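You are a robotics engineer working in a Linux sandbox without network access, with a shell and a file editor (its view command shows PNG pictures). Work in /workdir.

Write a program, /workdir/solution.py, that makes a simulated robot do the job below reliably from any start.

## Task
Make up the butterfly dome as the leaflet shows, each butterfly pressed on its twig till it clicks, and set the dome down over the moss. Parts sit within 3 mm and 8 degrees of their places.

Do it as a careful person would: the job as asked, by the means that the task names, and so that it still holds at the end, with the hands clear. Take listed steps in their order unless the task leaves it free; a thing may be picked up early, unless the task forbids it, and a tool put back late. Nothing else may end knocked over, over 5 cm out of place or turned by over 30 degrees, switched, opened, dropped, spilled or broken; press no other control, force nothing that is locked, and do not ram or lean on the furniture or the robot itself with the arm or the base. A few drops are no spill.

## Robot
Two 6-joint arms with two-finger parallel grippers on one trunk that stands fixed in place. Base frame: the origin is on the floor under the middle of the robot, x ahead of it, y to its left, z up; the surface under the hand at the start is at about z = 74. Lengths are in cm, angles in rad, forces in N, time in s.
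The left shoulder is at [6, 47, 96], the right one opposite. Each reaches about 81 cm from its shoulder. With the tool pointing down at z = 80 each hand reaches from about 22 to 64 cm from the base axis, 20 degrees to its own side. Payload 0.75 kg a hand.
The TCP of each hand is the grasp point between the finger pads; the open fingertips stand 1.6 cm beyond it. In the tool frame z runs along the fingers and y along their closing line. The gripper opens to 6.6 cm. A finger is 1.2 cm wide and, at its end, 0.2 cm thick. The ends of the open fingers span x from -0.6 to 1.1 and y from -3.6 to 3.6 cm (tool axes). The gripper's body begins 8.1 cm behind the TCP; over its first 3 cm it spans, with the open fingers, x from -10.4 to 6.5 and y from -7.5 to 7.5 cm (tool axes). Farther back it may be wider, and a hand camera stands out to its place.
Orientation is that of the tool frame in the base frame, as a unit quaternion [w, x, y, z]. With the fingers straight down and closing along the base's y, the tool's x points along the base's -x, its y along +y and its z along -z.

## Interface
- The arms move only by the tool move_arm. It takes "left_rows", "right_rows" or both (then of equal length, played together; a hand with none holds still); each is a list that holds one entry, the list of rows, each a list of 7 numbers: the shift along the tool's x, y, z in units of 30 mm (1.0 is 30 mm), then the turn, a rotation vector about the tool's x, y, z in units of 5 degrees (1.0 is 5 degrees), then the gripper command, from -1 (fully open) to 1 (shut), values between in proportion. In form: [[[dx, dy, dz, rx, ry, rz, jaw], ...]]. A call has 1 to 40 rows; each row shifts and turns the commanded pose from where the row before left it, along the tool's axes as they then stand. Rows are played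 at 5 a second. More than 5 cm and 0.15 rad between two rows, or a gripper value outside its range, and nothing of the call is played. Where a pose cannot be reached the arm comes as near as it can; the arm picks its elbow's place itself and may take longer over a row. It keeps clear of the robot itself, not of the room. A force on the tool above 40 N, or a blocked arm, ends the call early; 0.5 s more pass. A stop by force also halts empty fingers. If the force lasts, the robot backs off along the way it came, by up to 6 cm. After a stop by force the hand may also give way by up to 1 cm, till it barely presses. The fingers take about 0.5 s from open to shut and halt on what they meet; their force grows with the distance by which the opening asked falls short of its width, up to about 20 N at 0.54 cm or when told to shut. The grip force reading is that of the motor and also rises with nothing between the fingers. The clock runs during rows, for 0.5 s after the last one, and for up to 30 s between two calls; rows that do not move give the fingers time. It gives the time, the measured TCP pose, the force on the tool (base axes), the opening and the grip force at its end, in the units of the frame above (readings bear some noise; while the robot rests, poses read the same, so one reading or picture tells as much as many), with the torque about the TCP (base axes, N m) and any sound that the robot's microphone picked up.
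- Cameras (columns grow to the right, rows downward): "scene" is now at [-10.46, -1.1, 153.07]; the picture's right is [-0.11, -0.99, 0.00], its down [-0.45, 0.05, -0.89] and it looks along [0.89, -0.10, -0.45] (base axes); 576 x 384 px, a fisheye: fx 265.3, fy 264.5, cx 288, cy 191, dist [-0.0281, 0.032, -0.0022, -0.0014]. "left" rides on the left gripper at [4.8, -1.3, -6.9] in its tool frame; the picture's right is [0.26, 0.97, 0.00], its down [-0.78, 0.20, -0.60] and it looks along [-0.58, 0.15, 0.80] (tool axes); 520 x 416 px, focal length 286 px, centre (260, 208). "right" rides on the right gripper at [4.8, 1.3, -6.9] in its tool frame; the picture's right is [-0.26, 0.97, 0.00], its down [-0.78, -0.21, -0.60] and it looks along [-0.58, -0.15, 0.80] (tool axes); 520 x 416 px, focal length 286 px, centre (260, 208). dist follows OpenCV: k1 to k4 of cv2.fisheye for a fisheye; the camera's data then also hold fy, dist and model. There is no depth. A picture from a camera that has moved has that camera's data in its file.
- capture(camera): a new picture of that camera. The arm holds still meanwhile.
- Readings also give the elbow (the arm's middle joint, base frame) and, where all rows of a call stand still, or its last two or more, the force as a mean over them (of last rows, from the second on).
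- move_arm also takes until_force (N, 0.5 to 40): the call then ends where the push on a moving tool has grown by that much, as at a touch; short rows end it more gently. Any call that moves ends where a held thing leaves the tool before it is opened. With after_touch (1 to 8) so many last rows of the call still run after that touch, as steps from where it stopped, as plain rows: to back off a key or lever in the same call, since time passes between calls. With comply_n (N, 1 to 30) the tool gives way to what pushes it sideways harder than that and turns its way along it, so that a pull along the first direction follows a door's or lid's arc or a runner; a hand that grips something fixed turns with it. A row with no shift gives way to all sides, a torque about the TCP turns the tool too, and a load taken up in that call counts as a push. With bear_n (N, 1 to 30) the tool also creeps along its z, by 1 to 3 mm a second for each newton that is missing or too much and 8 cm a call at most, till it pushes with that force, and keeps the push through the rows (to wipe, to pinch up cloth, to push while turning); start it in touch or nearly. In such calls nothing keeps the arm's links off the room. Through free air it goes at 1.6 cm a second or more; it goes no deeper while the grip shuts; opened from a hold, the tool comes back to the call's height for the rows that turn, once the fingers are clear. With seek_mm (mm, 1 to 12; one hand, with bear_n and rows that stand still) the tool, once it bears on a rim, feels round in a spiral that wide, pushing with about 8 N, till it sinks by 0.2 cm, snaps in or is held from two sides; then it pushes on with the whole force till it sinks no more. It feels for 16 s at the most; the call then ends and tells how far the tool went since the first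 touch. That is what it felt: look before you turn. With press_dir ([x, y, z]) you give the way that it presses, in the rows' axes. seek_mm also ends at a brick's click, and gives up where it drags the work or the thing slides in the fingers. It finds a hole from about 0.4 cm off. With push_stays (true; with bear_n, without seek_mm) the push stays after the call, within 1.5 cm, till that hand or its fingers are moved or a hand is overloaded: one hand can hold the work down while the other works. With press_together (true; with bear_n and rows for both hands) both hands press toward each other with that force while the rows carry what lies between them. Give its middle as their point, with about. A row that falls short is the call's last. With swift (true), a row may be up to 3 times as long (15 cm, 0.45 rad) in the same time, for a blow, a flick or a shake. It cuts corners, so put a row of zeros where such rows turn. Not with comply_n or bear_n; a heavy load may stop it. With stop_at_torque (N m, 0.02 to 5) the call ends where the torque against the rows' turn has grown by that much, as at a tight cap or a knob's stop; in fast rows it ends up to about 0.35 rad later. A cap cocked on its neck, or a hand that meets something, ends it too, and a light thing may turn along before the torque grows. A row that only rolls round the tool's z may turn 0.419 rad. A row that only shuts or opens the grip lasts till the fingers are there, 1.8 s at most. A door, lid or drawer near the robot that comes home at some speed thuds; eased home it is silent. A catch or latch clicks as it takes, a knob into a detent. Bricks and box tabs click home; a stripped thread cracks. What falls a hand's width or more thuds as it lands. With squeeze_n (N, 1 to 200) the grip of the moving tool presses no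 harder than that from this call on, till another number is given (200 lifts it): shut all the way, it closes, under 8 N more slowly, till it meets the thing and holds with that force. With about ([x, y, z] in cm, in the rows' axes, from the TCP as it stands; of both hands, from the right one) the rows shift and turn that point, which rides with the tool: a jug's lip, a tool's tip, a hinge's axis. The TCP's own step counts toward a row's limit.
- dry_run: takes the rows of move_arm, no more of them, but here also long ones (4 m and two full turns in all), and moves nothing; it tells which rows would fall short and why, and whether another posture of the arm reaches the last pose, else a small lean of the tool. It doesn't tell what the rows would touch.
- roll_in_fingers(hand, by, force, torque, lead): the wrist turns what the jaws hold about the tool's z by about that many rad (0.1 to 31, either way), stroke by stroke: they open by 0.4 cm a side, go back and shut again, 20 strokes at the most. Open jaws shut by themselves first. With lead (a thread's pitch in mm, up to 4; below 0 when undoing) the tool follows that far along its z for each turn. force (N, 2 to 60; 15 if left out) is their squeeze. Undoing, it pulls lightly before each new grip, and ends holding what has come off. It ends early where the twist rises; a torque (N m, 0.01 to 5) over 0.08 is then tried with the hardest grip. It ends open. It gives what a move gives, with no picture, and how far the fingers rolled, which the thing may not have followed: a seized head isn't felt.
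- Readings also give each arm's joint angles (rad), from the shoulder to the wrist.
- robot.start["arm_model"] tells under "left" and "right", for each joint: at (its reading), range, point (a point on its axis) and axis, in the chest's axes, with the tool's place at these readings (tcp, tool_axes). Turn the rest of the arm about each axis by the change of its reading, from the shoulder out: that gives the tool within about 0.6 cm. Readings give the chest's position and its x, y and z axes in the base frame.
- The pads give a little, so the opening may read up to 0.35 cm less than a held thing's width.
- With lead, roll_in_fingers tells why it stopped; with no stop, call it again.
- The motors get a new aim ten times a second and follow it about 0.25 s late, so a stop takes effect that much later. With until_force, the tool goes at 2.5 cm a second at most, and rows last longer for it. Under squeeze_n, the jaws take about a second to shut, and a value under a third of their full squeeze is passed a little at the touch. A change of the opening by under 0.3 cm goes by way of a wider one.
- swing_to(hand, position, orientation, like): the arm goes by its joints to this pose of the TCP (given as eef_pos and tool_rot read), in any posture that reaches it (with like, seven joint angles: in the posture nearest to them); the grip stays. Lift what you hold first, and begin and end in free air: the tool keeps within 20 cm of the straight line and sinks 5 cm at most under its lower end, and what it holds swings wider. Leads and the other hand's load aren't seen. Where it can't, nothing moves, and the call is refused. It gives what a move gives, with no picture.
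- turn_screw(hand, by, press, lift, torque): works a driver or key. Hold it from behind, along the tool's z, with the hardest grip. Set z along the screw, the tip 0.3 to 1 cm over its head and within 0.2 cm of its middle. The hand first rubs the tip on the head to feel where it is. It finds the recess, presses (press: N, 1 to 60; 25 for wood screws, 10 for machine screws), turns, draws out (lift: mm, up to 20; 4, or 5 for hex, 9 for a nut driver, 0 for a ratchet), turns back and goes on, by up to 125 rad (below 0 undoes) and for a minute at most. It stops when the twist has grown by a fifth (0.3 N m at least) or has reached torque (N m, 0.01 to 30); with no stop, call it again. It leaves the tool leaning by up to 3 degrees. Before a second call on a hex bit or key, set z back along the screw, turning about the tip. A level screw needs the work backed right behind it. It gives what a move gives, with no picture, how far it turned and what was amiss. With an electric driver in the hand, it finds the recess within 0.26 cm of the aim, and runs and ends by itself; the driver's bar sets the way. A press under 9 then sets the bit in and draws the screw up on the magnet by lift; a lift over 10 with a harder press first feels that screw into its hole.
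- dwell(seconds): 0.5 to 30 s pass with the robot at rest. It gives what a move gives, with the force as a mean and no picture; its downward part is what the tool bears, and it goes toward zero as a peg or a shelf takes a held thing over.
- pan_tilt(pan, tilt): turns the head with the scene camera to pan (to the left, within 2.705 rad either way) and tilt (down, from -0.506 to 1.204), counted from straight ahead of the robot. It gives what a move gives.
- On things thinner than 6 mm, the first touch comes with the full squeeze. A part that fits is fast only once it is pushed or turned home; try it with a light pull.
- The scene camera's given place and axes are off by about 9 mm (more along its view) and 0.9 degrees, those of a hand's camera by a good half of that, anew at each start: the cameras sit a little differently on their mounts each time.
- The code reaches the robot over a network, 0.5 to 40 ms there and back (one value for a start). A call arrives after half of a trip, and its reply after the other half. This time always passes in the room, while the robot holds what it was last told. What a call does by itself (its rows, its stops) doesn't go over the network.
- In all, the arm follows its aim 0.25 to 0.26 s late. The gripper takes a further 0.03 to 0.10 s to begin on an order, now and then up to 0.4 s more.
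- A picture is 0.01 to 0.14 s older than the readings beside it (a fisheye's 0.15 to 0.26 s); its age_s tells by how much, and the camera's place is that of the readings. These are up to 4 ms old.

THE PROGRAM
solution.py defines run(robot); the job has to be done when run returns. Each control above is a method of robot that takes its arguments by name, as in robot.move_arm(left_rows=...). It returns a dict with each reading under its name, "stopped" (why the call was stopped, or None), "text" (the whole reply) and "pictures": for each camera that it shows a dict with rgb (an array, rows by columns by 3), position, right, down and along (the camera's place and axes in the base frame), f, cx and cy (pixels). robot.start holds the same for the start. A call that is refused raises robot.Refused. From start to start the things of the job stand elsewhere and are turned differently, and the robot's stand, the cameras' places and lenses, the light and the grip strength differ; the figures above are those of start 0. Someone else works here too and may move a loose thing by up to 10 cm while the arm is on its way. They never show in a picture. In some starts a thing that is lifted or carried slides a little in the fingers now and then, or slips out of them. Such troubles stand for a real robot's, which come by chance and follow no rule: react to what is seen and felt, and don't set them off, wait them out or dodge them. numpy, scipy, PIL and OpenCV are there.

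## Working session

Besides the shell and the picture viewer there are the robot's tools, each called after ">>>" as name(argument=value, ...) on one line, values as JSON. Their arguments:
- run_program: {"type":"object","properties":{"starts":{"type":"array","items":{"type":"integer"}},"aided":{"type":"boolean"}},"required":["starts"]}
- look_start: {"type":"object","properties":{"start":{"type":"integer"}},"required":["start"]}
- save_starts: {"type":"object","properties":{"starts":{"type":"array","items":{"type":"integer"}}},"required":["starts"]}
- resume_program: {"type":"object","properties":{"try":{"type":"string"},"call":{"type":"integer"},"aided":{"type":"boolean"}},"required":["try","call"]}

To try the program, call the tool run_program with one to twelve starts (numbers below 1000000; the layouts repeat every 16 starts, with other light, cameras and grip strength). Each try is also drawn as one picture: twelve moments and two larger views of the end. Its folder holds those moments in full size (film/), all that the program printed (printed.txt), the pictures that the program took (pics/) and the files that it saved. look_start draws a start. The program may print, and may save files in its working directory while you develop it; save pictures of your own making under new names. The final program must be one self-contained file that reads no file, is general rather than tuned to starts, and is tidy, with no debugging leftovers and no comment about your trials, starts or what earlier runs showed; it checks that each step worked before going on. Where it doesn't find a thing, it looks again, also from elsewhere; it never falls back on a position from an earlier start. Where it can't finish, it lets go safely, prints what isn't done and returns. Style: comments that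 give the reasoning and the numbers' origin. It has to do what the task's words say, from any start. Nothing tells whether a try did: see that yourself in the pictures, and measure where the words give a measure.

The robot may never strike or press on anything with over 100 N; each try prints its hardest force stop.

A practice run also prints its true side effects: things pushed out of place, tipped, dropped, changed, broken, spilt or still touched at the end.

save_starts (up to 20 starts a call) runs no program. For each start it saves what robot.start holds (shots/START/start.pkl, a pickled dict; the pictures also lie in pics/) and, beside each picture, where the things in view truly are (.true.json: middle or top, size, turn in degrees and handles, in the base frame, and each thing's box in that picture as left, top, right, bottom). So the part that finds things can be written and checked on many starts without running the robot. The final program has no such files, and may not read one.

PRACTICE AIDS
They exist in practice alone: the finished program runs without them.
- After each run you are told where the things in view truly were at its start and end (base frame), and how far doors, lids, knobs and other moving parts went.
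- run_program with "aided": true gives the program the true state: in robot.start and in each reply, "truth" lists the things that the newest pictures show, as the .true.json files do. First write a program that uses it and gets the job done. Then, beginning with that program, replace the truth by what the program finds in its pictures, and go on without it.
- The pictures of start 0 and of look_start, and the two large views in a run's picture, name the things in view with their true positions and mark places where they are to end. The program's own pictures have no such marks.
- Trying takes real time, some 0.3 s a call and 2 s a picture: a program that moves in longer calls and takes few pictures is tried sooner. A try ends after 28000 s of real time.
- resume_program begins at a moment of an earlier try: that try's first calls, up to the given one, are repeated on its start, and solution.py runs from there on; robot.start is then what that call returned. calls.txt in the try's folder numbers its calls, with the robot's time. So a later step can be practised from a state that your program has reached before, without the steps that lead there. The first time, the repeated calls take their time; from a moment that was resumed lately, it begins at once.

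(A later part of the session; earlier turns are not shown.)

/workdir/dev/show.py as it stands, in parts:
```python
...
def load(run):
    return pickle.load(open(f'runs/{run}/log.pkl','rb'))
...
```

>>> run_program(starts=[0,1,2,3,6,7,8,11], aided=true)

```text
start 0: the program ran to its end; ended at 1076 s after 559 calls; force stops 0; side effects: none; picture: runs/032_start0/film.png
truly, at the start (base frame, cm): toadstool middle [56.4, 34.1, 77.2], turned 52.0 degrees; toadstool middle [59.3, 23.8, 77.2], turned 60.0 degrees; crystal point middle [63.6, 15.9, 77.8], turned -105.0 degrees; long twig middle [39.0, 19.5, 79.9], turned -90.0 degrees; long twig middle [51.0, 19.5, 79.9], turned -90.0 degrees; short twig middle [57.0, 19.5, 78.2], turned -90.0 degrees; short twig middle [45.0, 19.5, 78.2], turned -90.0 degrees; clear dome middle [56.8, -16.5, 83.3], turned -90.0 degrees; blue butterfly middle [45.1, -11.5, 77.0], turned -90.0 degrees; orange butterfly middle [37.6, -20.0, 77.0], turned -90.0 degrees; yellow butterfly middle [37.6, -11.5, 77.0], turned -90.0 degrees; pink butterfly middle [45.1, -20.0, 77.0], turned -90.0 degrees; mossy base middle [49.5, 3.5, 76.3], turned -90.0 degrees; butterfly dome project board middle [48.5, 3.5, 75.3], turned -90.0 degrees
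truly, at the end (base frame, cm): crystal point middle [63.6, 15.9, 77.8], turned -105.0 degrees; long twig middle [52.0, 0.4, 80.9], turned 120.0 degrees; long twig middle [52.0, 6.6, 80.9], turned -92.0 degrees; short twig middle [47.4, 6.9, 79.2], turned -101.0 degrees; short twig middle [47.4, 0.1, 79.2], turned 140.0 degrees; clear dome middle [49.5, 3.6, 84.9], turned -55.0 degrees; blue butterfly middle [52.0, 6.6, 85.8], turned -89.0 degrees; orange butterfly middle [52.1, 0.4, 85.8], turned -90.0 degrees; yellow butterfly middle [47.4, 6.9, 82.4], turned -90.0 degrees; pink butterfly middle [47.5, 0.1, 82.4], turned -91.0 degrees
Trouble: dropped on purpose.
Trouble: dropped on purpose.

start 1: the program ran to its end; ended at 1261 s after 686 calls; force stops 0; side effects: none; picture: runs/032_start1/film.png
truly, at the start (base frame, cm): toadstool middle [52.3, 18.8, 77.2], turned 102.0 degrees; toadstool middle [68.3, 18.2, 77.2], turned 164.0 degrees; crystal point middle [57.3, 28.8, 77.8], turned 151.0 degrees; long twig middle [44.0, 14.5, 79.9], turned -90.0 degrees; long twig middle [56.0, 14.5, 79.9], turned -90.0 degrees; short twig middle [62.0, 14.5, 78.2], turned -90.0 degrees; short twig middle [50.0, 14.5, 78.2], turned -90.0 degrees; clear dome middle [61.8, -21.5, 83.3], turned -90.0 degrees; blue butterfly middle [50.1, -16.5, 77.0], turned -90.0 degrees; orange butterfly middle [42.6, -25.0, 77.0], turned -90.0 degrees; yellow butterfly middle [42.6, -16.5, 77.0], turned -90.0 degrees; pink butterfly middle [50.1, -25.0, 77.0], turned -90.0 degrees; mossy base middle [54.5, -1.5, 76.3], turned -90.0 degrees; butterfly dome project board middle [53.5, -1.5, 75.3], turned -90.0 degrees
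truly, at the end (base frame, cm): toadstool middle [52.3, 18.8, 77.2], turned 102.0 degrees; long twig middle [57.1, -4.7, 80.9], turned 163.0 degrees; long twig middle [57.2, 1.5, 80.9], turned -109.0 degrees; short twig middle [52.6, 1.8, 79.2], turned -109.0 degrees; short twig middle [52.5, -4.9, 79.2], turned 162.0 degrees; clear dome middle [54.7, -1.5, 84.9], turned -60.0 degrees; blue butterfly middle [57.3, 1.5, 85.8], turned -92.0 degrees; orange butterfly middle [57.2, -4.7, 85.8], turned -91.0 degrees; yellow butterfly middle [52.7, 1.8, 82.4], turned -90.0 degrees; pink butterfly middle [52.6, -4.9, 82.4], turned -91.0 degrees
Trouble: dropped on purpose.
Trouble: dropped on purpose.

start 2: the program ran to its end; ended at 1114 s after 598 calls; force stops 0; side effects: none; picture: runs/032_start2/film.png
truly, at the start (base frame, cm): toadstool middle [66.1, 15.3, 76.1], turned -103.0 degrees; toadstool middle [30.5, 22.3, 76.1], turned 33.0 degrees; crystal point middle [37.2, 8.1, 77.8], turned -48.0 degrees; long twig middle [39.0, 14.5, 79.9], turned -90.0 degrees; long twig middle [51.0, 14.5, 79.9], turned -90.0 degrees; short twig middle [57.0, 14.5, 78.2], turned -90.0 degrees; short twig middle [45.0, 14.5, 78.2], turned -90.0 degrees; clear dome middle [58.1, -22.4, 83.3], turned -116.0 degrees; blue butterfly middle [45.1, -16.5, 77.0], turned -90.0 degrees; orange butterfly middle [37.6, -25.0, 77.0], turned -90.0 degrees; yellow butterfly middle [37.6, -16.5, 77.0], turned -90.0 degrees; pink butterfly middle [45.1, -25.0, 77.0], turned -90.0 degrees; mossy base middle [49.5, -1.5, 76.3], turned -90.0 degrees; butterfly dome project board middle [48.5, -1.5, 75.3], turned -90.0 degrees
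truly, at the end (base frame, cm): toadstool middle [30.5, 22.3, 76.1], turned 33.0 degrees; long twig middle [52.0, -4.6, 80.9], turned 134.0 degrees; long twig middle [52.0, 1.5, 80.9], turned -102.0 degrees; short twig middle [47.4, 1.9, 79.2], turned -108.0 degrees; short twig middle [47.4, -4.9, 79.2], turned 142.0 degrees; clear dome middle [49.7, -1.4, 84.9], turned -90.0 degrees; blue butterfly middle [52.1, 1.5, 85.8], turned -90.0 degrees; orange butterfly middle [52.1, -4.6, 85.8], turned -90.0 degrees; yellow butterfly middle [47.5, 1.9, 82.4], turned -90.0 degrees; pink butterfly middle [47.5, -4.9, 82.4], turned -90.0 degrees
Trouble: dropped on purpose.
Trouble: the pink butterfly can't be put there as it is held.

start 3: the program ran to its end; ended at 1248 s after 584 calls; force stops 0; side effects: none; picture: runs/032_start3/film.png
truly, at the start (base frame, cm): toadstool middle [30.5, -13.4, 75.1], turned 113.0 degrees; toadstool middle [39.8, 27.6, 76.1], turned -59.0 degrees; crystal point middle [37.1, 2.3, 77.8], turned -92.0 degrees; long twig middle [39.0, 9.5, 79.9], turned -90.0 degrees; long twig middle [51.0, 9.5, 79.9], turned -90.0 degrees; short twig middle [57.0, 9.5, 78.2], turned -90.0 degrees; short twig middle [45.0, 9.5, 78.2], turned -90.0 degrees; clear dome middle [56.8, -26.5, 83.3], turned -90.0 degrees; blue butterfly middle [45.1, -21.5, 77.0], turned -90.0 degrees; orange butterfly middle [37.6, -30.0, 77.0], turned -90.0 degrees; yellow butterfly middle [37.6, -21.5, 77.0], turned -90.0 degrees; pink butterfly middle [45.1, -30.0, 77.0], turned -90.0 degrees; mossy base middle [49.5, -6.5, 76.3], turned -90.0 degrees; butterfly dome project board middle [48.5, -6.5, 75.3], turned -90.0 degrees
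truly, at the end (base frame, cm): toadstool middle [30.5, -13.2, 75.0], turned 114.0 degrees; toadstool middle [39.8, 27.6, 76.1], turned -59.0 degrees; crystal point middle [37.1, 2.3, 77.8], turned -92.0 degrees; clear dome middle [56.8, -26.5, 83.3], turned -90.0 degrees; blue butterfly middle [36.3, -13.5, 76.5], turned 131.0 degrees; orange butterfly middle [52.1, -9.6, 85.8], turned -90.0 degrees; yellow butterfly middle [47.5, -3.1, 82.4], turned -90.0 degrees; pink butterfly middle [47.5, -9.9, 82.4], turned -89.0 degrees
Trouble: dropped on purpose.
Trouble: dropped on purpose.
Trouble: the blue butterfly can't be gripped.
Trouble: the blue butterfly can't be gripped.
Trouble: the blue butterfly isn't where it was.
Trouble: the blue butterfly isn't where it was.
Trouble: the blue butterfly isn't where it was.
Trouble: the blue butterfly isn't where it was.
Trouble: the blue butterfly isn't where it was.
Trouble: the blue butterfly isn't where it was.
Trouble: the blue butterfly can't be gripped.
Not done: blue butterfly on the rear left twig.
Not done: dome over the moss.

start 6: the program ran to its end; ended at 1072 s after 544 calls; force stops 0; side effects: none; picture: runs/032_start6/film.png
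truly, at the start (base frame, cm): toadstool middle [30.0, 16.2, 77.2], turned -171.0 degrees; toadstool middle [55.7, 11.0, 77.2], turned 102.0 degrees; crystal point middle [55.3, 26.1, 77.8], turned 179.0 degrees; long twig middle [34.0, 19.5, 79.9], turned -90.0 degrees; long twig middle [46.0, 19.5, 79.9], turned -90.0 degrees; short twig middle [40.0, 19.5, 78.2], turned -90.0 degrees; clear dome middle [51.8, -16.5, 83.3], turned -90.0 degrees; blue butterfly middle [40.1, -11.5, 77.0], turned -90.0 degrees; orange butterfly middle [32.6, -20.0, 77.0], turned -90.0 degrees; yellow butterfly middle [32.6, -11.5, 77.0], turned -90.0 degrees; pink butterfly middle [40.1, -20.0, 77.0], turned -90.0 degrees; mossy base middle [44.5, 3.5, 76.3], turned -90.0 degrees; butterfly dome project board middle [43.5, 3.5, 75.3], turned -90.0 degrees
truly, at the end (base frame, cm): toadstool middle [30.0, 16.2, 77.2], turned -171.0 degrees; toadstool middle [55.7, 11.0, 77.2], turned 102.0 degrees; long twig middle [47.0, 6.5, 80.9], turned 36.0 degrees; long twig middle [47.0, 0.3, 80.9], turned -103.0 degrees; short twig middle [42.4, 6.8, 79.2], turned -104.0 degrees; short twig middle [42.5, 0.1, 79.2], turned 44.0 degrees; clear dome middle [44.7, 3.4, 84.9], turned -72.0 degrees; blue butterfly middle [47.1, 6.5, 85.8], turned -91.0 degrees; orange butterfly middle [47.1, 0.3, 85.8], turned -90.0 degrees; yellow butterfly middle [42.5, 6.8, 82.4], turned -90.0 degrees; pink butterfly middle [42.5, 0.1, 82.4], turned -91.0 degrees
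Trouble: dropped on purpose.
Trouble: the right arm was stopped: it fell short.

start 7: the program ran to its end; ended at 970 s after 512 calls; force stops 0; side effects: none; picture: runs/032_start7/film.png
truly, at the start (base frame, cm): toadstool middle [28.1, 14.1, 77.2], turned -157.0 degrees; toadstool middle [60.3, 11.0, 76.1], turned -72.0 degrees; crystal point middle [25.6, 11.6, 74.8], turned 37.0 degrees; long twig middle [34.0, 14.5, 79.9], turned -90.0 degrees; long twig middle [46.0, 14.5, 79.9], turned -90.0 degrees; short twig middle [52.0, 14.5, 78.2], turned -90.0 degrees; short twig middle [40.0, 14.5, 78.2], turned -90.0 degrees; clear dome middle [51.8, -21.5, 83.3], turned -90.0 degrees; blue butterfly middle [40.1, -16.5, 77.0], turned -90.0 degrees; orange butterfly middle [32.6, -25.0, 77.0], turned -90.0 degrees; yellow butterfly middle [32.6, -16.5, 77.0], turned -90.0 degrees; pink butterfly middle [40.1, -25.0, 77.0], turned -90.0 degrees; mossy base middle [44.5, -1.5, 76.3], turned -90.0 degrees; butterfly dome project board middle [43.5, -1.5, 75.3], turned -90.0 degrees
truly, at the end (base frame, cm): toadstool middle [28.1, 14.1, 77.2], turned -157.0 degrees; toadstool middle [60.3, 11.0, 76.1], turned -72.0 degrees; crystal point middle [25.6, 11.6, 74.8], turned 37.0 degrees; long twig middle [47.0, -4.6, 80.9], turned 127.0 degrees; long twig middle [47.0, 1.6, 80.9], turned -100.0 degrees; short twig middle [42.4, 1.9, 79.2], turned -87.0 degrees; short twig middle [42.4, -4.9, 79.2], turned 130.0 degrees; clear dome middle [44.4, -1.6, 84.9], turned -73.0 degrees; blue butterfly middle [47.1, 1.6, 85.8], turned -90.0 degrees; orange butterfly middle [47.1, -4.6, 85.8], turned -90.0 degrees; yellow butterfly middle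 [42.5, 1.9, 82.4], turned -90.0 degrees; pink butterfly middle [42.4, -4.9, 82.4], turned -90.0 degrees

start 8: the program ran to its end; ended at 1265 s after 604 calls; force stops 1, the hardest at 40 N; side effects: none; picture: runs/032_start8/film.png
truly, at the start (base frame, cm): toadstool middle [54.1, 18.5, 77.2], turned -19.0 degrees; toadstool middle [31.2, 19.3, 77.2], turned -179.0 degrees; long twig middle [29.0, 14.5, 79.9], turned -90.0 degrees; long twig middle [41.0, 14.5, 79.9], turned -90.0 degrees; short twig middle [47.0, 14.5, 78.2], turned -90.0 degrees; short twig middle [35.0, 14.5, 78.2], turned -90.0 degrees; clear dome middle [46.8, -21.5, 83.3], turned -90.0 degrees; blue butterfly middle [35.1, -16.5, 77.0], turned -90.0 degrees; orange butterfly middle [27.6, -25.0, 77.0], turned -90.0 degrees; yellow butterfly middle [27.6, -16.5, 77.0], turned -90.0 degrees; pink butterfly middle [35.1, -25.0, 77.0], turned -90.0 degrees; mossy base middle [39.5, -1.5, 76.3], turned -90.0 degrees; butterfly dome project board middle [38.5, -1.5, 75.3], turned -90.0 degrees; butterfly dome leaflet middle [70.1, 8.7, 87.3], turned -86.0 degrees
truly, at the end (base frame, cm): toadstool middle [31.2, 19.3, 77.2], turned -179.0 degrees; long twig middle [42.1, -4.7, 80.9], turned -115.0 degrees; short twig middle [37.5, -5.0, 79.2], turned 130.0 degrees; clear dome middle [46.8, -21.5, 83.3], turned -90.0 degrees; blue butterfly middle [42.1, 1.5, 85.8], turned -90.0 degrees; orange butterfly middle [30.4, -17.8, 75.9], turned -67.0 degrees; yellow butterfly middle [37.5, 1.8, 82.4], turned -91.0 degrees; pink butterfly middle [37.5, -5.0, 82.4], turned -90.0 degrees; purple t-shirt middle [57.5, 49.4, 77.5], its own corners (two of the hem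, then the upper outer ends) [[61.8, 49.4, 74.5], [57.5, 51.0, 74.5], [52.6, 57.4, 74.5], [58.6, 38.8, 74.7]], the middle of its top edge [52.5, 46.9, 74.5], 20% lying open; green t-shirt middle [56.5, -52.4, 77.5], its own corners (two of the hem, then the upper outer ends) [[52.2, -52.4, 74.5], [56.5, -54.0, 74.5], [61.4, -60.4, 74.5], [55.4, -41.8, 74.7]], the middle of its top edge [61.5, -49.9, 74.5], 20% lying open
Trouble: dropped on purpose.
Trouble: dropped on purpose.
Trouble: the orange butterfly can't be gripped.
Trouble: the orange butterfly can't be gripped.
Trouble: the right arm was stopped: stopped in row 2 (right hand): the force on the tool passed its limit at 40 N (the readings are from after the stop); the commanded pose is now the measured one.
Trouble: the orange butterfly can't be gripped.
Trouble: the orange butterfly can't be gripped.
Trouble: the orange butterfly can't be gripped.
Trouble: the orange butterfly can't be gripped.
Trouble: the orange butterfly can't be gripped.
Trouble: the orange butterfly can't be gripped.
Not done: orange butterfly on the rear right twig.
Not done: dome over the moss.

start 11: the program ran to its end; ended at 937 s after 497 calls; force stops 0; side effects: none; picture: runs/032_start11/film.png
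truly, at the start (base frame, cm): toadstool middle [61.3, 4.8, 77.2], turned 159.0 degrees; toadstool middle [60.2, -4.3, 77.2], turned 73.0 degrees; crystal point middle [29.5, -11.3, 76.7], turned 49.0 degrees; long twig middle [39.0, 4.5, 79.9], turned -90.0 degrees; long twig middle [51.0, 4.5, 79.9], turned -90.0 degrees; short twig middle [57.0, 4.5, 78.2], turned -90.0 degrees; short twig middle [45.0, 4.5, 78.2], turned -90.0 degrees; clear dome middle [56.8, -31.5, 83.3], turned -90.0 degrees; blue butterfly middle [45.1, -26.5, 77.0], turned -90.0 degrees; orange butterfly middle [37.6, -35.0, 77.0], turned -90.0 degrees; yellow butterfly middle [37.6, -26.5, 77.0], turned -90.0 degrees; pink butterfly middle [45.1, -35.0, 77.0], turned -90.0 degrees; mossy base middle [49.5, -11.5, 76.3], turned -90.0 degrees; butterfly dome project board middle [48.5, -11.5, 75.3], turned -90.0 degrees
truly, at the end (base frame, cm): toadstool middle [60.2, -4.3, 77.2], turned 73.0 degrees; crystal point middle [29.5, -11.3, 76.7], turned 49.0 degrees; long twig middle [52.1, -14.6, 80.9], turned -112.0 degrees; long twig middle [52.1, -8.4, 80.9], turned -167.0 degrees; short twig middle [47.5, -8.1, 79.2], turned -105.0 degrees; short twig middle [47.5, -14.9, 79.2], turned -104.0 degrees; clear dome middle [49.7, -11.5, 84.9], turned -70.0 degrees; blue butterfly middle [52.1, -8.4, 85.8], turned -89.0 degrees; orange butterfly middle [52.2, -14.6, 85.8], turned -90.0 degrees; yellow butterfly middle [47.5, -8.1, 82.4], turned -90.0 degrees; pink butterfly middle [47.5, -14.9, 82.4], turned -90.0 degrees
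```

```bash
cd /workdir; for s in 0 1 2 3 6 8; do echo == $s; awk '/DROP/{f=1} f' runs/032_start$s/trace.txt | grep -E "DROP|found|PLAN.*butterfly|FAILED|CHECK (stop|.*butter)" | grep -v "on purpose" | sed 's/  */ /g; s/ butterfly//; s/on the [a-z]* [a-z]* twig//' | cut -c1-150 | head -34; done
```

```text
== 0
569 DROP pink [ 45.29 -20.39 80.35]
604 found pink [ 45.38 -20.49 75.99] lean 0.1 yaw -0
604 PLAN pink  from [ 45.37 -20.49 77.33] 0.45 right [ 45.28 -20.85 78.02] tilt 48 head 33 pink but 0.2s
674 CHECK pink  True [ 0.04 0.01 -0.06] lean 0.8 yaw -1
685 PLAN blue  from [ 45.47 -11.96 77.4 ] 0.57 left [ 45.42 -11.63 78.11] tilt 44 head -33 blue but 0.2s
755 CHECK blue  True [ 0.03 0.01 -0.06] lean 0.4 yaw 1
763 PLAN orange  from [ 37.89 -20.41 77.28] 0.85 right [ 37.81 -20.76 77.97] tilt 46 head 33 orange b 0.2s
800 DROP orange [43.82 -7.72 85.15]
835 found orange [43.96 -7.56 74.71] lean 0.1 yaw 9
835 PLAN orange  from [43.95 -7.56 76.05] 0.11 right [44.09 -8.34 76.76] tilt -0 head 99 stopover 2.6s
881 CHECK stopover True [ 0.1 -0.11 0.17] lean 0.8 yaw -1
887 PLAN orange  from [36.74 -3.9 76.6 ] 0.89 right [36.54 -4.03 77.34] tilt 30 head -48 orange b 0.3s
951 CHECK orange  True [ 0.01 -0.02 -0.08] lean 0.6 yaw -0
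== 1
582 DROP yellow [ 42.59 -15.6 82.7 ]
624 found yellow [ 43.16 -15.83 75.38] lean 56.3 yaw 10
624 PLAN yellow  from [ 44.26 -15.64 76.13] 0.09 right [ 43.81 -15.72 77.58] tilt 16 head -170 stopover 1.9s
680 CHECK stopover True [ 0.08 -0.08 -0.02] lean 2.1 yaw -1
691 PLAN yellow  from [41.2 5.45 76.42] 0.88 left [41.26 5.7 77.15] tilt 28 head -15 yellow b 0.2s
769 CHECK yellow  True [ 0.03 -0.01 -0.07] lean 0.3 yaw 1
779 PLAN pink  from [ 49.39 -24.85 77.37] 0.84 right [ 49.55 -25.04 78.11] tilt 25 head 33 pink but 0.2s
809 DROP pink [ 47.57 -23.34 84.46]
846 found pink [ 47.99 -23.21 74.56] lean 0.1 yaw -4
846 PLAN pink  from [ 47.98 -23.21 75.9 ] 0.15 right [ 47.81 -22.78 76.53] tilt -5 head 143 stopover 2.9s
895 CHECK stopover True [-0.22 -0.12 0.12] lean 1.3 yaw 0
902 PLAN pink  from [40.64 -8.34 76.56] 0.87 right [40.79 -8.52 77.3 ] tilt 25 head 32 pink but 0.3s
973 CHECK pink  True [ 0.01 -0. -0.06] lean 0.6 yaw -0
979 PLAN blue  from [ 49.33 -16.34 77.53] 0.35 right [ 49.24 -16.7 78.22] tilt 48 head 33 blue but 0.2s
1058 CHECK blue  True [ 0.02 0. -0.05] lean 0.2 yaw -1
1066 PLAN orange  from [ 41.86 -24.83 77.36] 0.84 right [ 41.81 -25.15 78.07] tilt 44 head 33 orange b 0.2s
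1141 CHECK orange  True [ 0.04 -0.01 -0.03] lean 0.1 yaw -0
== 2
632 DROP pink [ 42.98 -25.1 81.87]
668 found pink [ 43.34 -24.9 74.67] lean 0.0 yaw -0
668 PLAN pink  from [ 43.33 -24.9 76.01] 0.51 right [ 43.55 -24.75 76.74] tilt 20 head -33 pink but 0.2s
691 FAILED the pink can't be put there as it is held
695 FAILED the pink can't be put there as it is held
752 found pink [36.09 -7.6 74.59] lean 0.1 yaw -21
752 PLAN pink  from [36.08 -7.59 75.93] 0.75 right [36.09 -7.84 76.67] tilt 30 head 12 pink but 0.3s
820 CHECK pink  True [-0.01 -0.03 -0.06] lean 0.3 yaw -1
827 PLAN blue  from [ 44.6 -16.28 77.51] 0.57 right [ 44.52 -16.62 78.21] tilt 46 head 33 blue but 0.2s
906 CHECK blue  True [ 0.06 0.01 -0.06] lean 0.4 yaw -1
915 PLAN orange  from [ 37.1 -24.81 77.39] 0.79 right [ 37.09 -25.11 78.11] tilt 40 head 33 orange b 0.2s
994 CHECK orange  True [ 0.04 -0.01 -0.07] lean 0.3 yaw -1
== 3
685 DROP blue [ 44.5 -21.8 83.31]
720 found blue [ 40.3 -23.15 77.02] lean 175.0 yaw 28
720 PLAN blue  from [ 40.21 -23.19 75.68] 0.00 right [ 39.64 -23.38 77.36] tilt -37 head -160 stopover 3.1s
720 PLAN orange  from [ 37.69 -30.04 77.13] 0.86 right [ 38.02 -30.12 77.84] tilt 10 head 33 orange b 0.2s
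748 DROP orange [ 39.3 -29.27 83.63]
784 found orange [ 39.4 -29.44 74.66] lean 0.2 yaw 15
784 PLAN blue  from [ 40.21 -23.19 75.68] 0.00 right [ 39.64 -23.38 77.36] tilt -37 head -160 stopover 2.8s
784 PLAN orange  from [ 39.39 -29.44 76. ] 0.76 right [ 39.73 -29.43 76.71] tilt 10 head 48 orange b 0.2s
852 CHECK orange  True [ 0.03 -0.01 -0.04] lean 1.2 yaw 0
857 PLAN blue  from [ 40.21 -23.19 75.68] 0.00 right [ 39.64 -23.38 77.36] tilt -37 head -160 stopover 2.8s
925 CHECK stopover True [ 0.08 -0.08 0.2 ] lean 1.6 yaw -0
935 PLAN blue  from [ 36.68 -13.28 76.62] -0.00 left [ 36.53 -13.11 77.42] tilt 24 head -139 blue but 1.7s
935 FAILED the blue can't be gripped
958 found blue [ 36.4 -13.96 74.82] lean 60.2 yaw -76
958 PLAN blue  from [ 37.15 -13.06 75.48] -0.00 left [ 37.33 -13.63 76.05] tilt -1 head -119 blue but 1.8s
958 FAILED the blue can't be gripped
986 found blue [ 35.86 -14.08 76.22] lean 60.3 yaw -76
986 PLAN blue  from [ 36.69 -13.26 76.88] 0.01 right [ 37.3 -13.2 77.38] tilt -5 head 58 stopover 1.8s
1000 FAILED the blue isn't where it was
1031 found blue [ 35.83 -13.99 76.12] lean 57.7 yaw 137
1031 PLAN blue  from [ 36.78 -13.38 76.83] 0.04 right [ 36.84 -13.76 78.43] tilt -5 head 41 stopover 2.2s
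1044 FAILED the blue isn't where it was
1074 found blue [ 36.22 -13.86 75.09] lean 52.1 yaw 147
1074 PLAN blue  from [ 37.07 -13.22 75.91] 0.01 right [ 36.74 -14.27 77.47] tilt 5 head -130 stopover 2.0s
1086 FAILED the blue isn't where it was
1121 found blue [ 36.08 -13.53 74.9 ] lean 55.6 yaw 127
1121 PLAN blue  from [ 37.04 -12.98 75.66] 0.02 right [ 36.89 -13.26 77.29] tilt -1 head 34 stopover 2.2s
1131 FAILED the blue isn't where it was
1160 found blue [ 36.23 -13.54 74.65] lean 55.8 yaw 134
1160 PLAN blue  from [ 37.2 -13.01 75.4 ] 0.01 right [ 37.17 -13.45 77.01] tilt -1 head 38 stopover 2.3s
1170 FAILED the blue isn't where it was
1200 found blue [ 36.23 -13.48 74.49] lean 57.1 yaw 128
1200 PLAN blue  from [ 37.23 -12.96 75.21] 0.00 right [ 37.06 -13.32 76.9 ] tilt 5 head 34 stopover 2.1s
1209 FAILED the blue isn't where it was
== 6
708 DROP blue [ 42.3 -10.65 87.47]
747 found blue [ 42.92 -10.69 74.8 ] lean 0.1 yaw -6
747 PLAN blue  from [ 42.91 -10.68 76.14] 0.62 right [ 42.78 -11.03 76.83] tilt 48 head 27 blue but 0.2s
827 CHECK blue  True [ 0.03 0.01 -0.03] lean 0.3 yaw -1
836 PLAN orange  from [ 32.59 -20.19 77.35] 0.83 right [ 32.58 -20.49 78.07] tilt 40 head 33 orange b 0.2s
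855 FAILED the right arm was stopped: it fell short
889 found orange [ 32.63 -20.15 76.01] lean 0.1 yaw -0
889 PLAN orange  from [ 32.62 -20.15 77.35] 0.67 right [ 32.89 -20.27 78.07] tilt 15 head 33 orange b 0.2s
958 CHECK orange  True [ 0.02 -0. -0.11] lean 0.8 yaw 0
== 8
757 DROP blue [ 34.17 -16.33 80.13]
790 found blue [ 34.25 -16.2 76.18] lean 0.0 yaw -3
790 PLAN blue  from [ 34.24 -16.19 77.52] 0.81 right [ 34.17 -16.52 78.23] tilt 44 head 30 blue but 0.3s
870 CHECK blue  True [ 0.03 0. -0.08] lean 0.4 yaw -1
880 PLAN orange  from [ 26.79 -24.73 77.42] 0.83 right [ 27.18 -24.77 78.11] tilt 5 head 33 orange b 0.3s
915 DROP orange [ 33.6 -16.37 85.78]
947 found orange [ 29.52 -17.46 77.07] lean 174.7 yaw 70
947 PLAN orange  from [ 29.45 -17.55 75.73] 0.00 left [ 28.81 -18.07 75.8 ] tilt 65 head 56 orange b 4.0s
947 FAILED the orange can't be gripped
980 found orange [ 29.63 -17.43 76.78] lean 175.8 yaw 39
980 PLAN orange  from [ 29.56 -17.48 75.44] 0.00 left [ 28.93 -18.01 75.49] tilt 64 head 57 orange b 3.6s
980 FAILED the orange can't be gripped
1044 found orange [ 29.57 -17.54 74.07] lean 0.1 yaw -155
1044 PLAN orange  from [ 29.57 -17.53 75.41] 0.51 right [ 29.24 -17.73 76.1 ] tilt 5 head 172 orange b 0.3s
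1080 FAILED the right arm was stopped: stopped in row 2 (right hand): the force on the tool passed its limit at 40 N (the readings are from after the 
1115 found orange [ 29.84 -17.41 76.44] lean 175.7 yaw 1
1115 PLAN orange  from [ 29.75 -17.43 75.1 ] 0.00 left [ 29.1 -17.94 75.15] tilt 63 head 55 orange b 3.9s
1115 FAILED the orange can't be gripped
1142 found orange [ 29.66 -17.55 77.11] lean 174.8 yaw 5
1142 PLAN orange  from [ 29.55 -17.58 75.77] 0.00 left [ 28.91 -18.1 75.84] tilt 64 head 56 orange b 3.6s
1142 FAILED the orange can't be gripped
1177 found orange [ 29.78 -17.43 76.54] lean 177.2 yaw -6
1177 PLAN orange  from [ 29.72 -17.44 75.2 ] 0.00 left [ 29.08 -17.96 75.23] tilt 62 head 57 orange b 3.6s
1177 FAILED the orange can't be gripped
1204 found orange [ 29.73 -17.47 76.64] lean 176.4 yaw -4
1204 PLAN orange  from [ 29.66 -17.48 75.3 ] 0.00 left [ 29.01 -18. 75.34] tilt 62 head 56 orange b 3.7s
1204 FAILED the orange can't be gripped
1230 found orange [ 29.49 -17.64 76.52] lean 168.1 yaw -156
1230 PLAN orange  from [ 29.27 -17.83 75.21] 0.00 left [ 29.5 -17.04 75.06] tilt 51 head -90 orange b 2.8s
1230 FAILED the orange can't be gripped
1255 found orange [ 29.91 -17.37 76.26] lean 174.2 yaw 21
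1255 PLAN orange  from [ 29.79 -17.41 74.93] 0.00 left [ 29.12 -17.89 75. ] tilt 65 head 53 orange b 2.9s
1255 FAILED the orange can't be gripped
```

```bash
cd /workdir; cp tmp/solution_run031.py solution.py; ls pics | head -40; ls tmp | grep -i -E "leaf" 
```

```text
(no output)
```

```bash
cd /workdir; python - <<'E'
import glob,json,numpy as np
best=[]
for f in glob.glob('runs/00[0-9]_*/pics/*.json'):
    if 'scene' in f or 'true' in f: continue
    try: j=json.load(open(f))
    except Exception: continue
    k=j.get('along') or j.get('looks_along')
    if k is None: print(j); break
    if k[0]>0.8: best.append((round(k[0],2),np.round(j['position'],0).tolist(),f))
best.sort(reverse=True); print(*best[:12],sep='\n')
E
```

```text
(0.93, [50.0, 24.0, 88.0], 'runs/004_start8/pics/018_left.json')
(0.93, [50.0, 14.0, 88.0], 'runs/004_start8/pics/016_left.json')
(0.93, [50.0, 4.0, 89.0], 'runs/004_start8/pics/014_left.json')
(0.93, [34.0, -3.0, 92.0], 'runs/005_start10/pics/076_right.json')
(0.93, [25.0, -18.0, 84.0], 'runs/003_start0/pics/039_right.json')
(0.92, [55.0, 24.0, 100.0], 'runs/004_start8/pics/007_left.json')
(0.92, [55.0, 14.0, 101.0], 'runs/004_start8/pics/011_left.json')
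(0.92, [55.0, 14.0, 101.0], 'runs/004_start8/pics/010_left.json')
(0.92, [55.0, 14.0, 101.0], 'runs/004_start8/pics/009_left.json')
(0.92, [42.0, -0.0, 95.0], 'runs/005_start15/pics/042_right.json')
(0.92, [42.0, 0.0, 94.0], 'runs/005_start15/pics/004_left.json')
(0.92, [33.0, -27.0, 96.0], 'runs/009_start8/pics/099_right.json')
```

```bash
cd /workdir; ls runs/004_start8/pics | grep png | tr '\n' ' '; python - <<'E'
import cv2,numpy as np
L=[cv2.rotate(cv2.imread(f'/workdir/runs/004_start8/pics/{n}_left.png'),cv2.ROTATE_180) for n in ('007','013','018','014')]
cv2.imwrite('/workdir/tmp/leaf.png',np.vstack([np.hstack(L[:2]),np.hstack(L[2:])]))
E
```

```text
000_left.png 000_right.png 000_scene.png 005_left.png 007_left.png 009_left.png 010_left.png 011_left.png 014_left.png 016_left.png 018_left.png 022_right.png 025_right.png 030_right.png 032_right.png 035_right.png 036_left.png 039_left.png 042_left.png [ WARN:0@0.024] global loadsave.cpp:275 findDecoder imread_('/workdir/runs/004_start8/pics/013_left.png'): can't open/read file: check file path/integrity
Traceback (most recent call last):
  File "<stdin>", line 3, in <module>
ValueError: all the input arrays must have same number of dimensions, but the array at index 0 has 3 dimension(s) and the array at index 1 has 1 dimension(s)
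```

View /workdir/tmp/leaf.png

```text
The path /workdir/tmp/leaf.png does not exist. Please provide a valid path.
```

```bash
cd /workdir; python - <<'E'
import cv2,numpy as np
L=[cv2.rotate(cv2.imread(f'/workdir/runs/004_start8/pics/{n}_left.png'),cv2.ROTATE_180) for n in ('007','009','018','014')]
cv2.imwrite('/workdir/tmp/leaf.png',np.vstack([np.hstack(L[:2]),np.hstack(L[2:])]))
E
```

```text
(no output)
```

View /workdir/tmp/leaf.png

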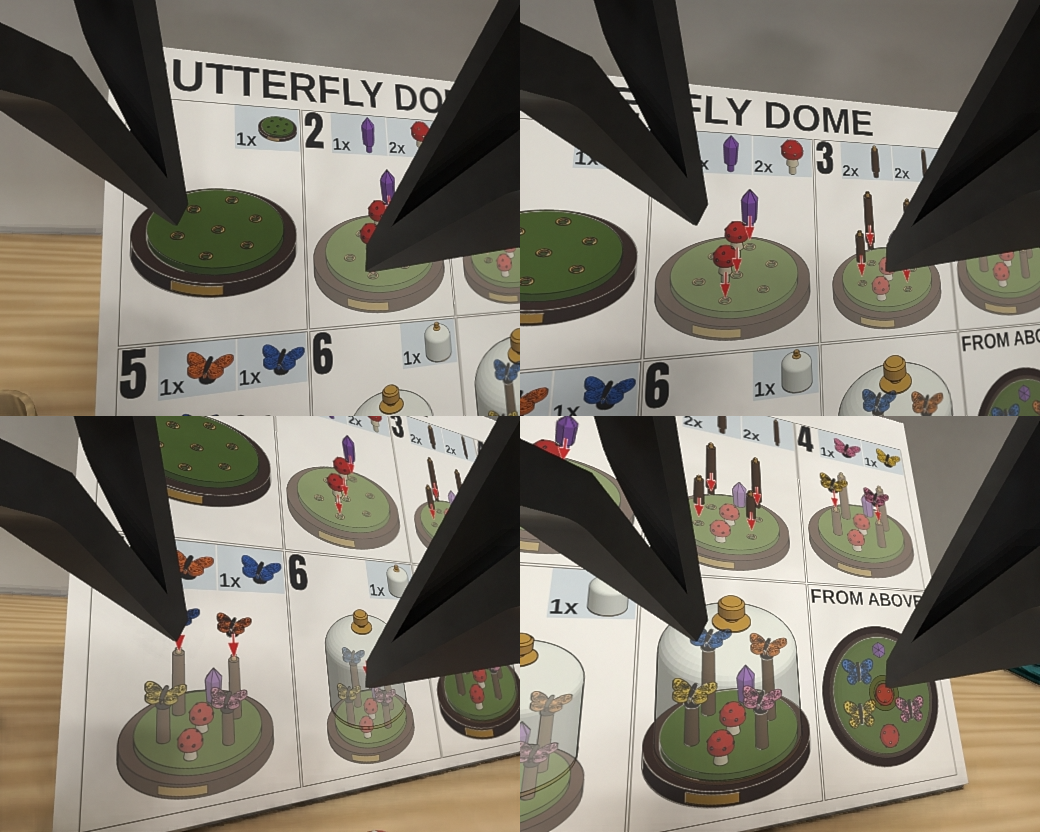

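```bash
cd /workdir; cat src/*.py dev/debug.py > solution.py; python -c "
for s in (665,682,700,718,735,751,753,771,791,813,828,846): print(s,s%16,end='; ')"
```

```text
665 9; 682 10; 700 12; 718 14; 735 15; 751 15; 753 1; 771 3; 791 7; 813 13; 828 12; 846 14; 
```

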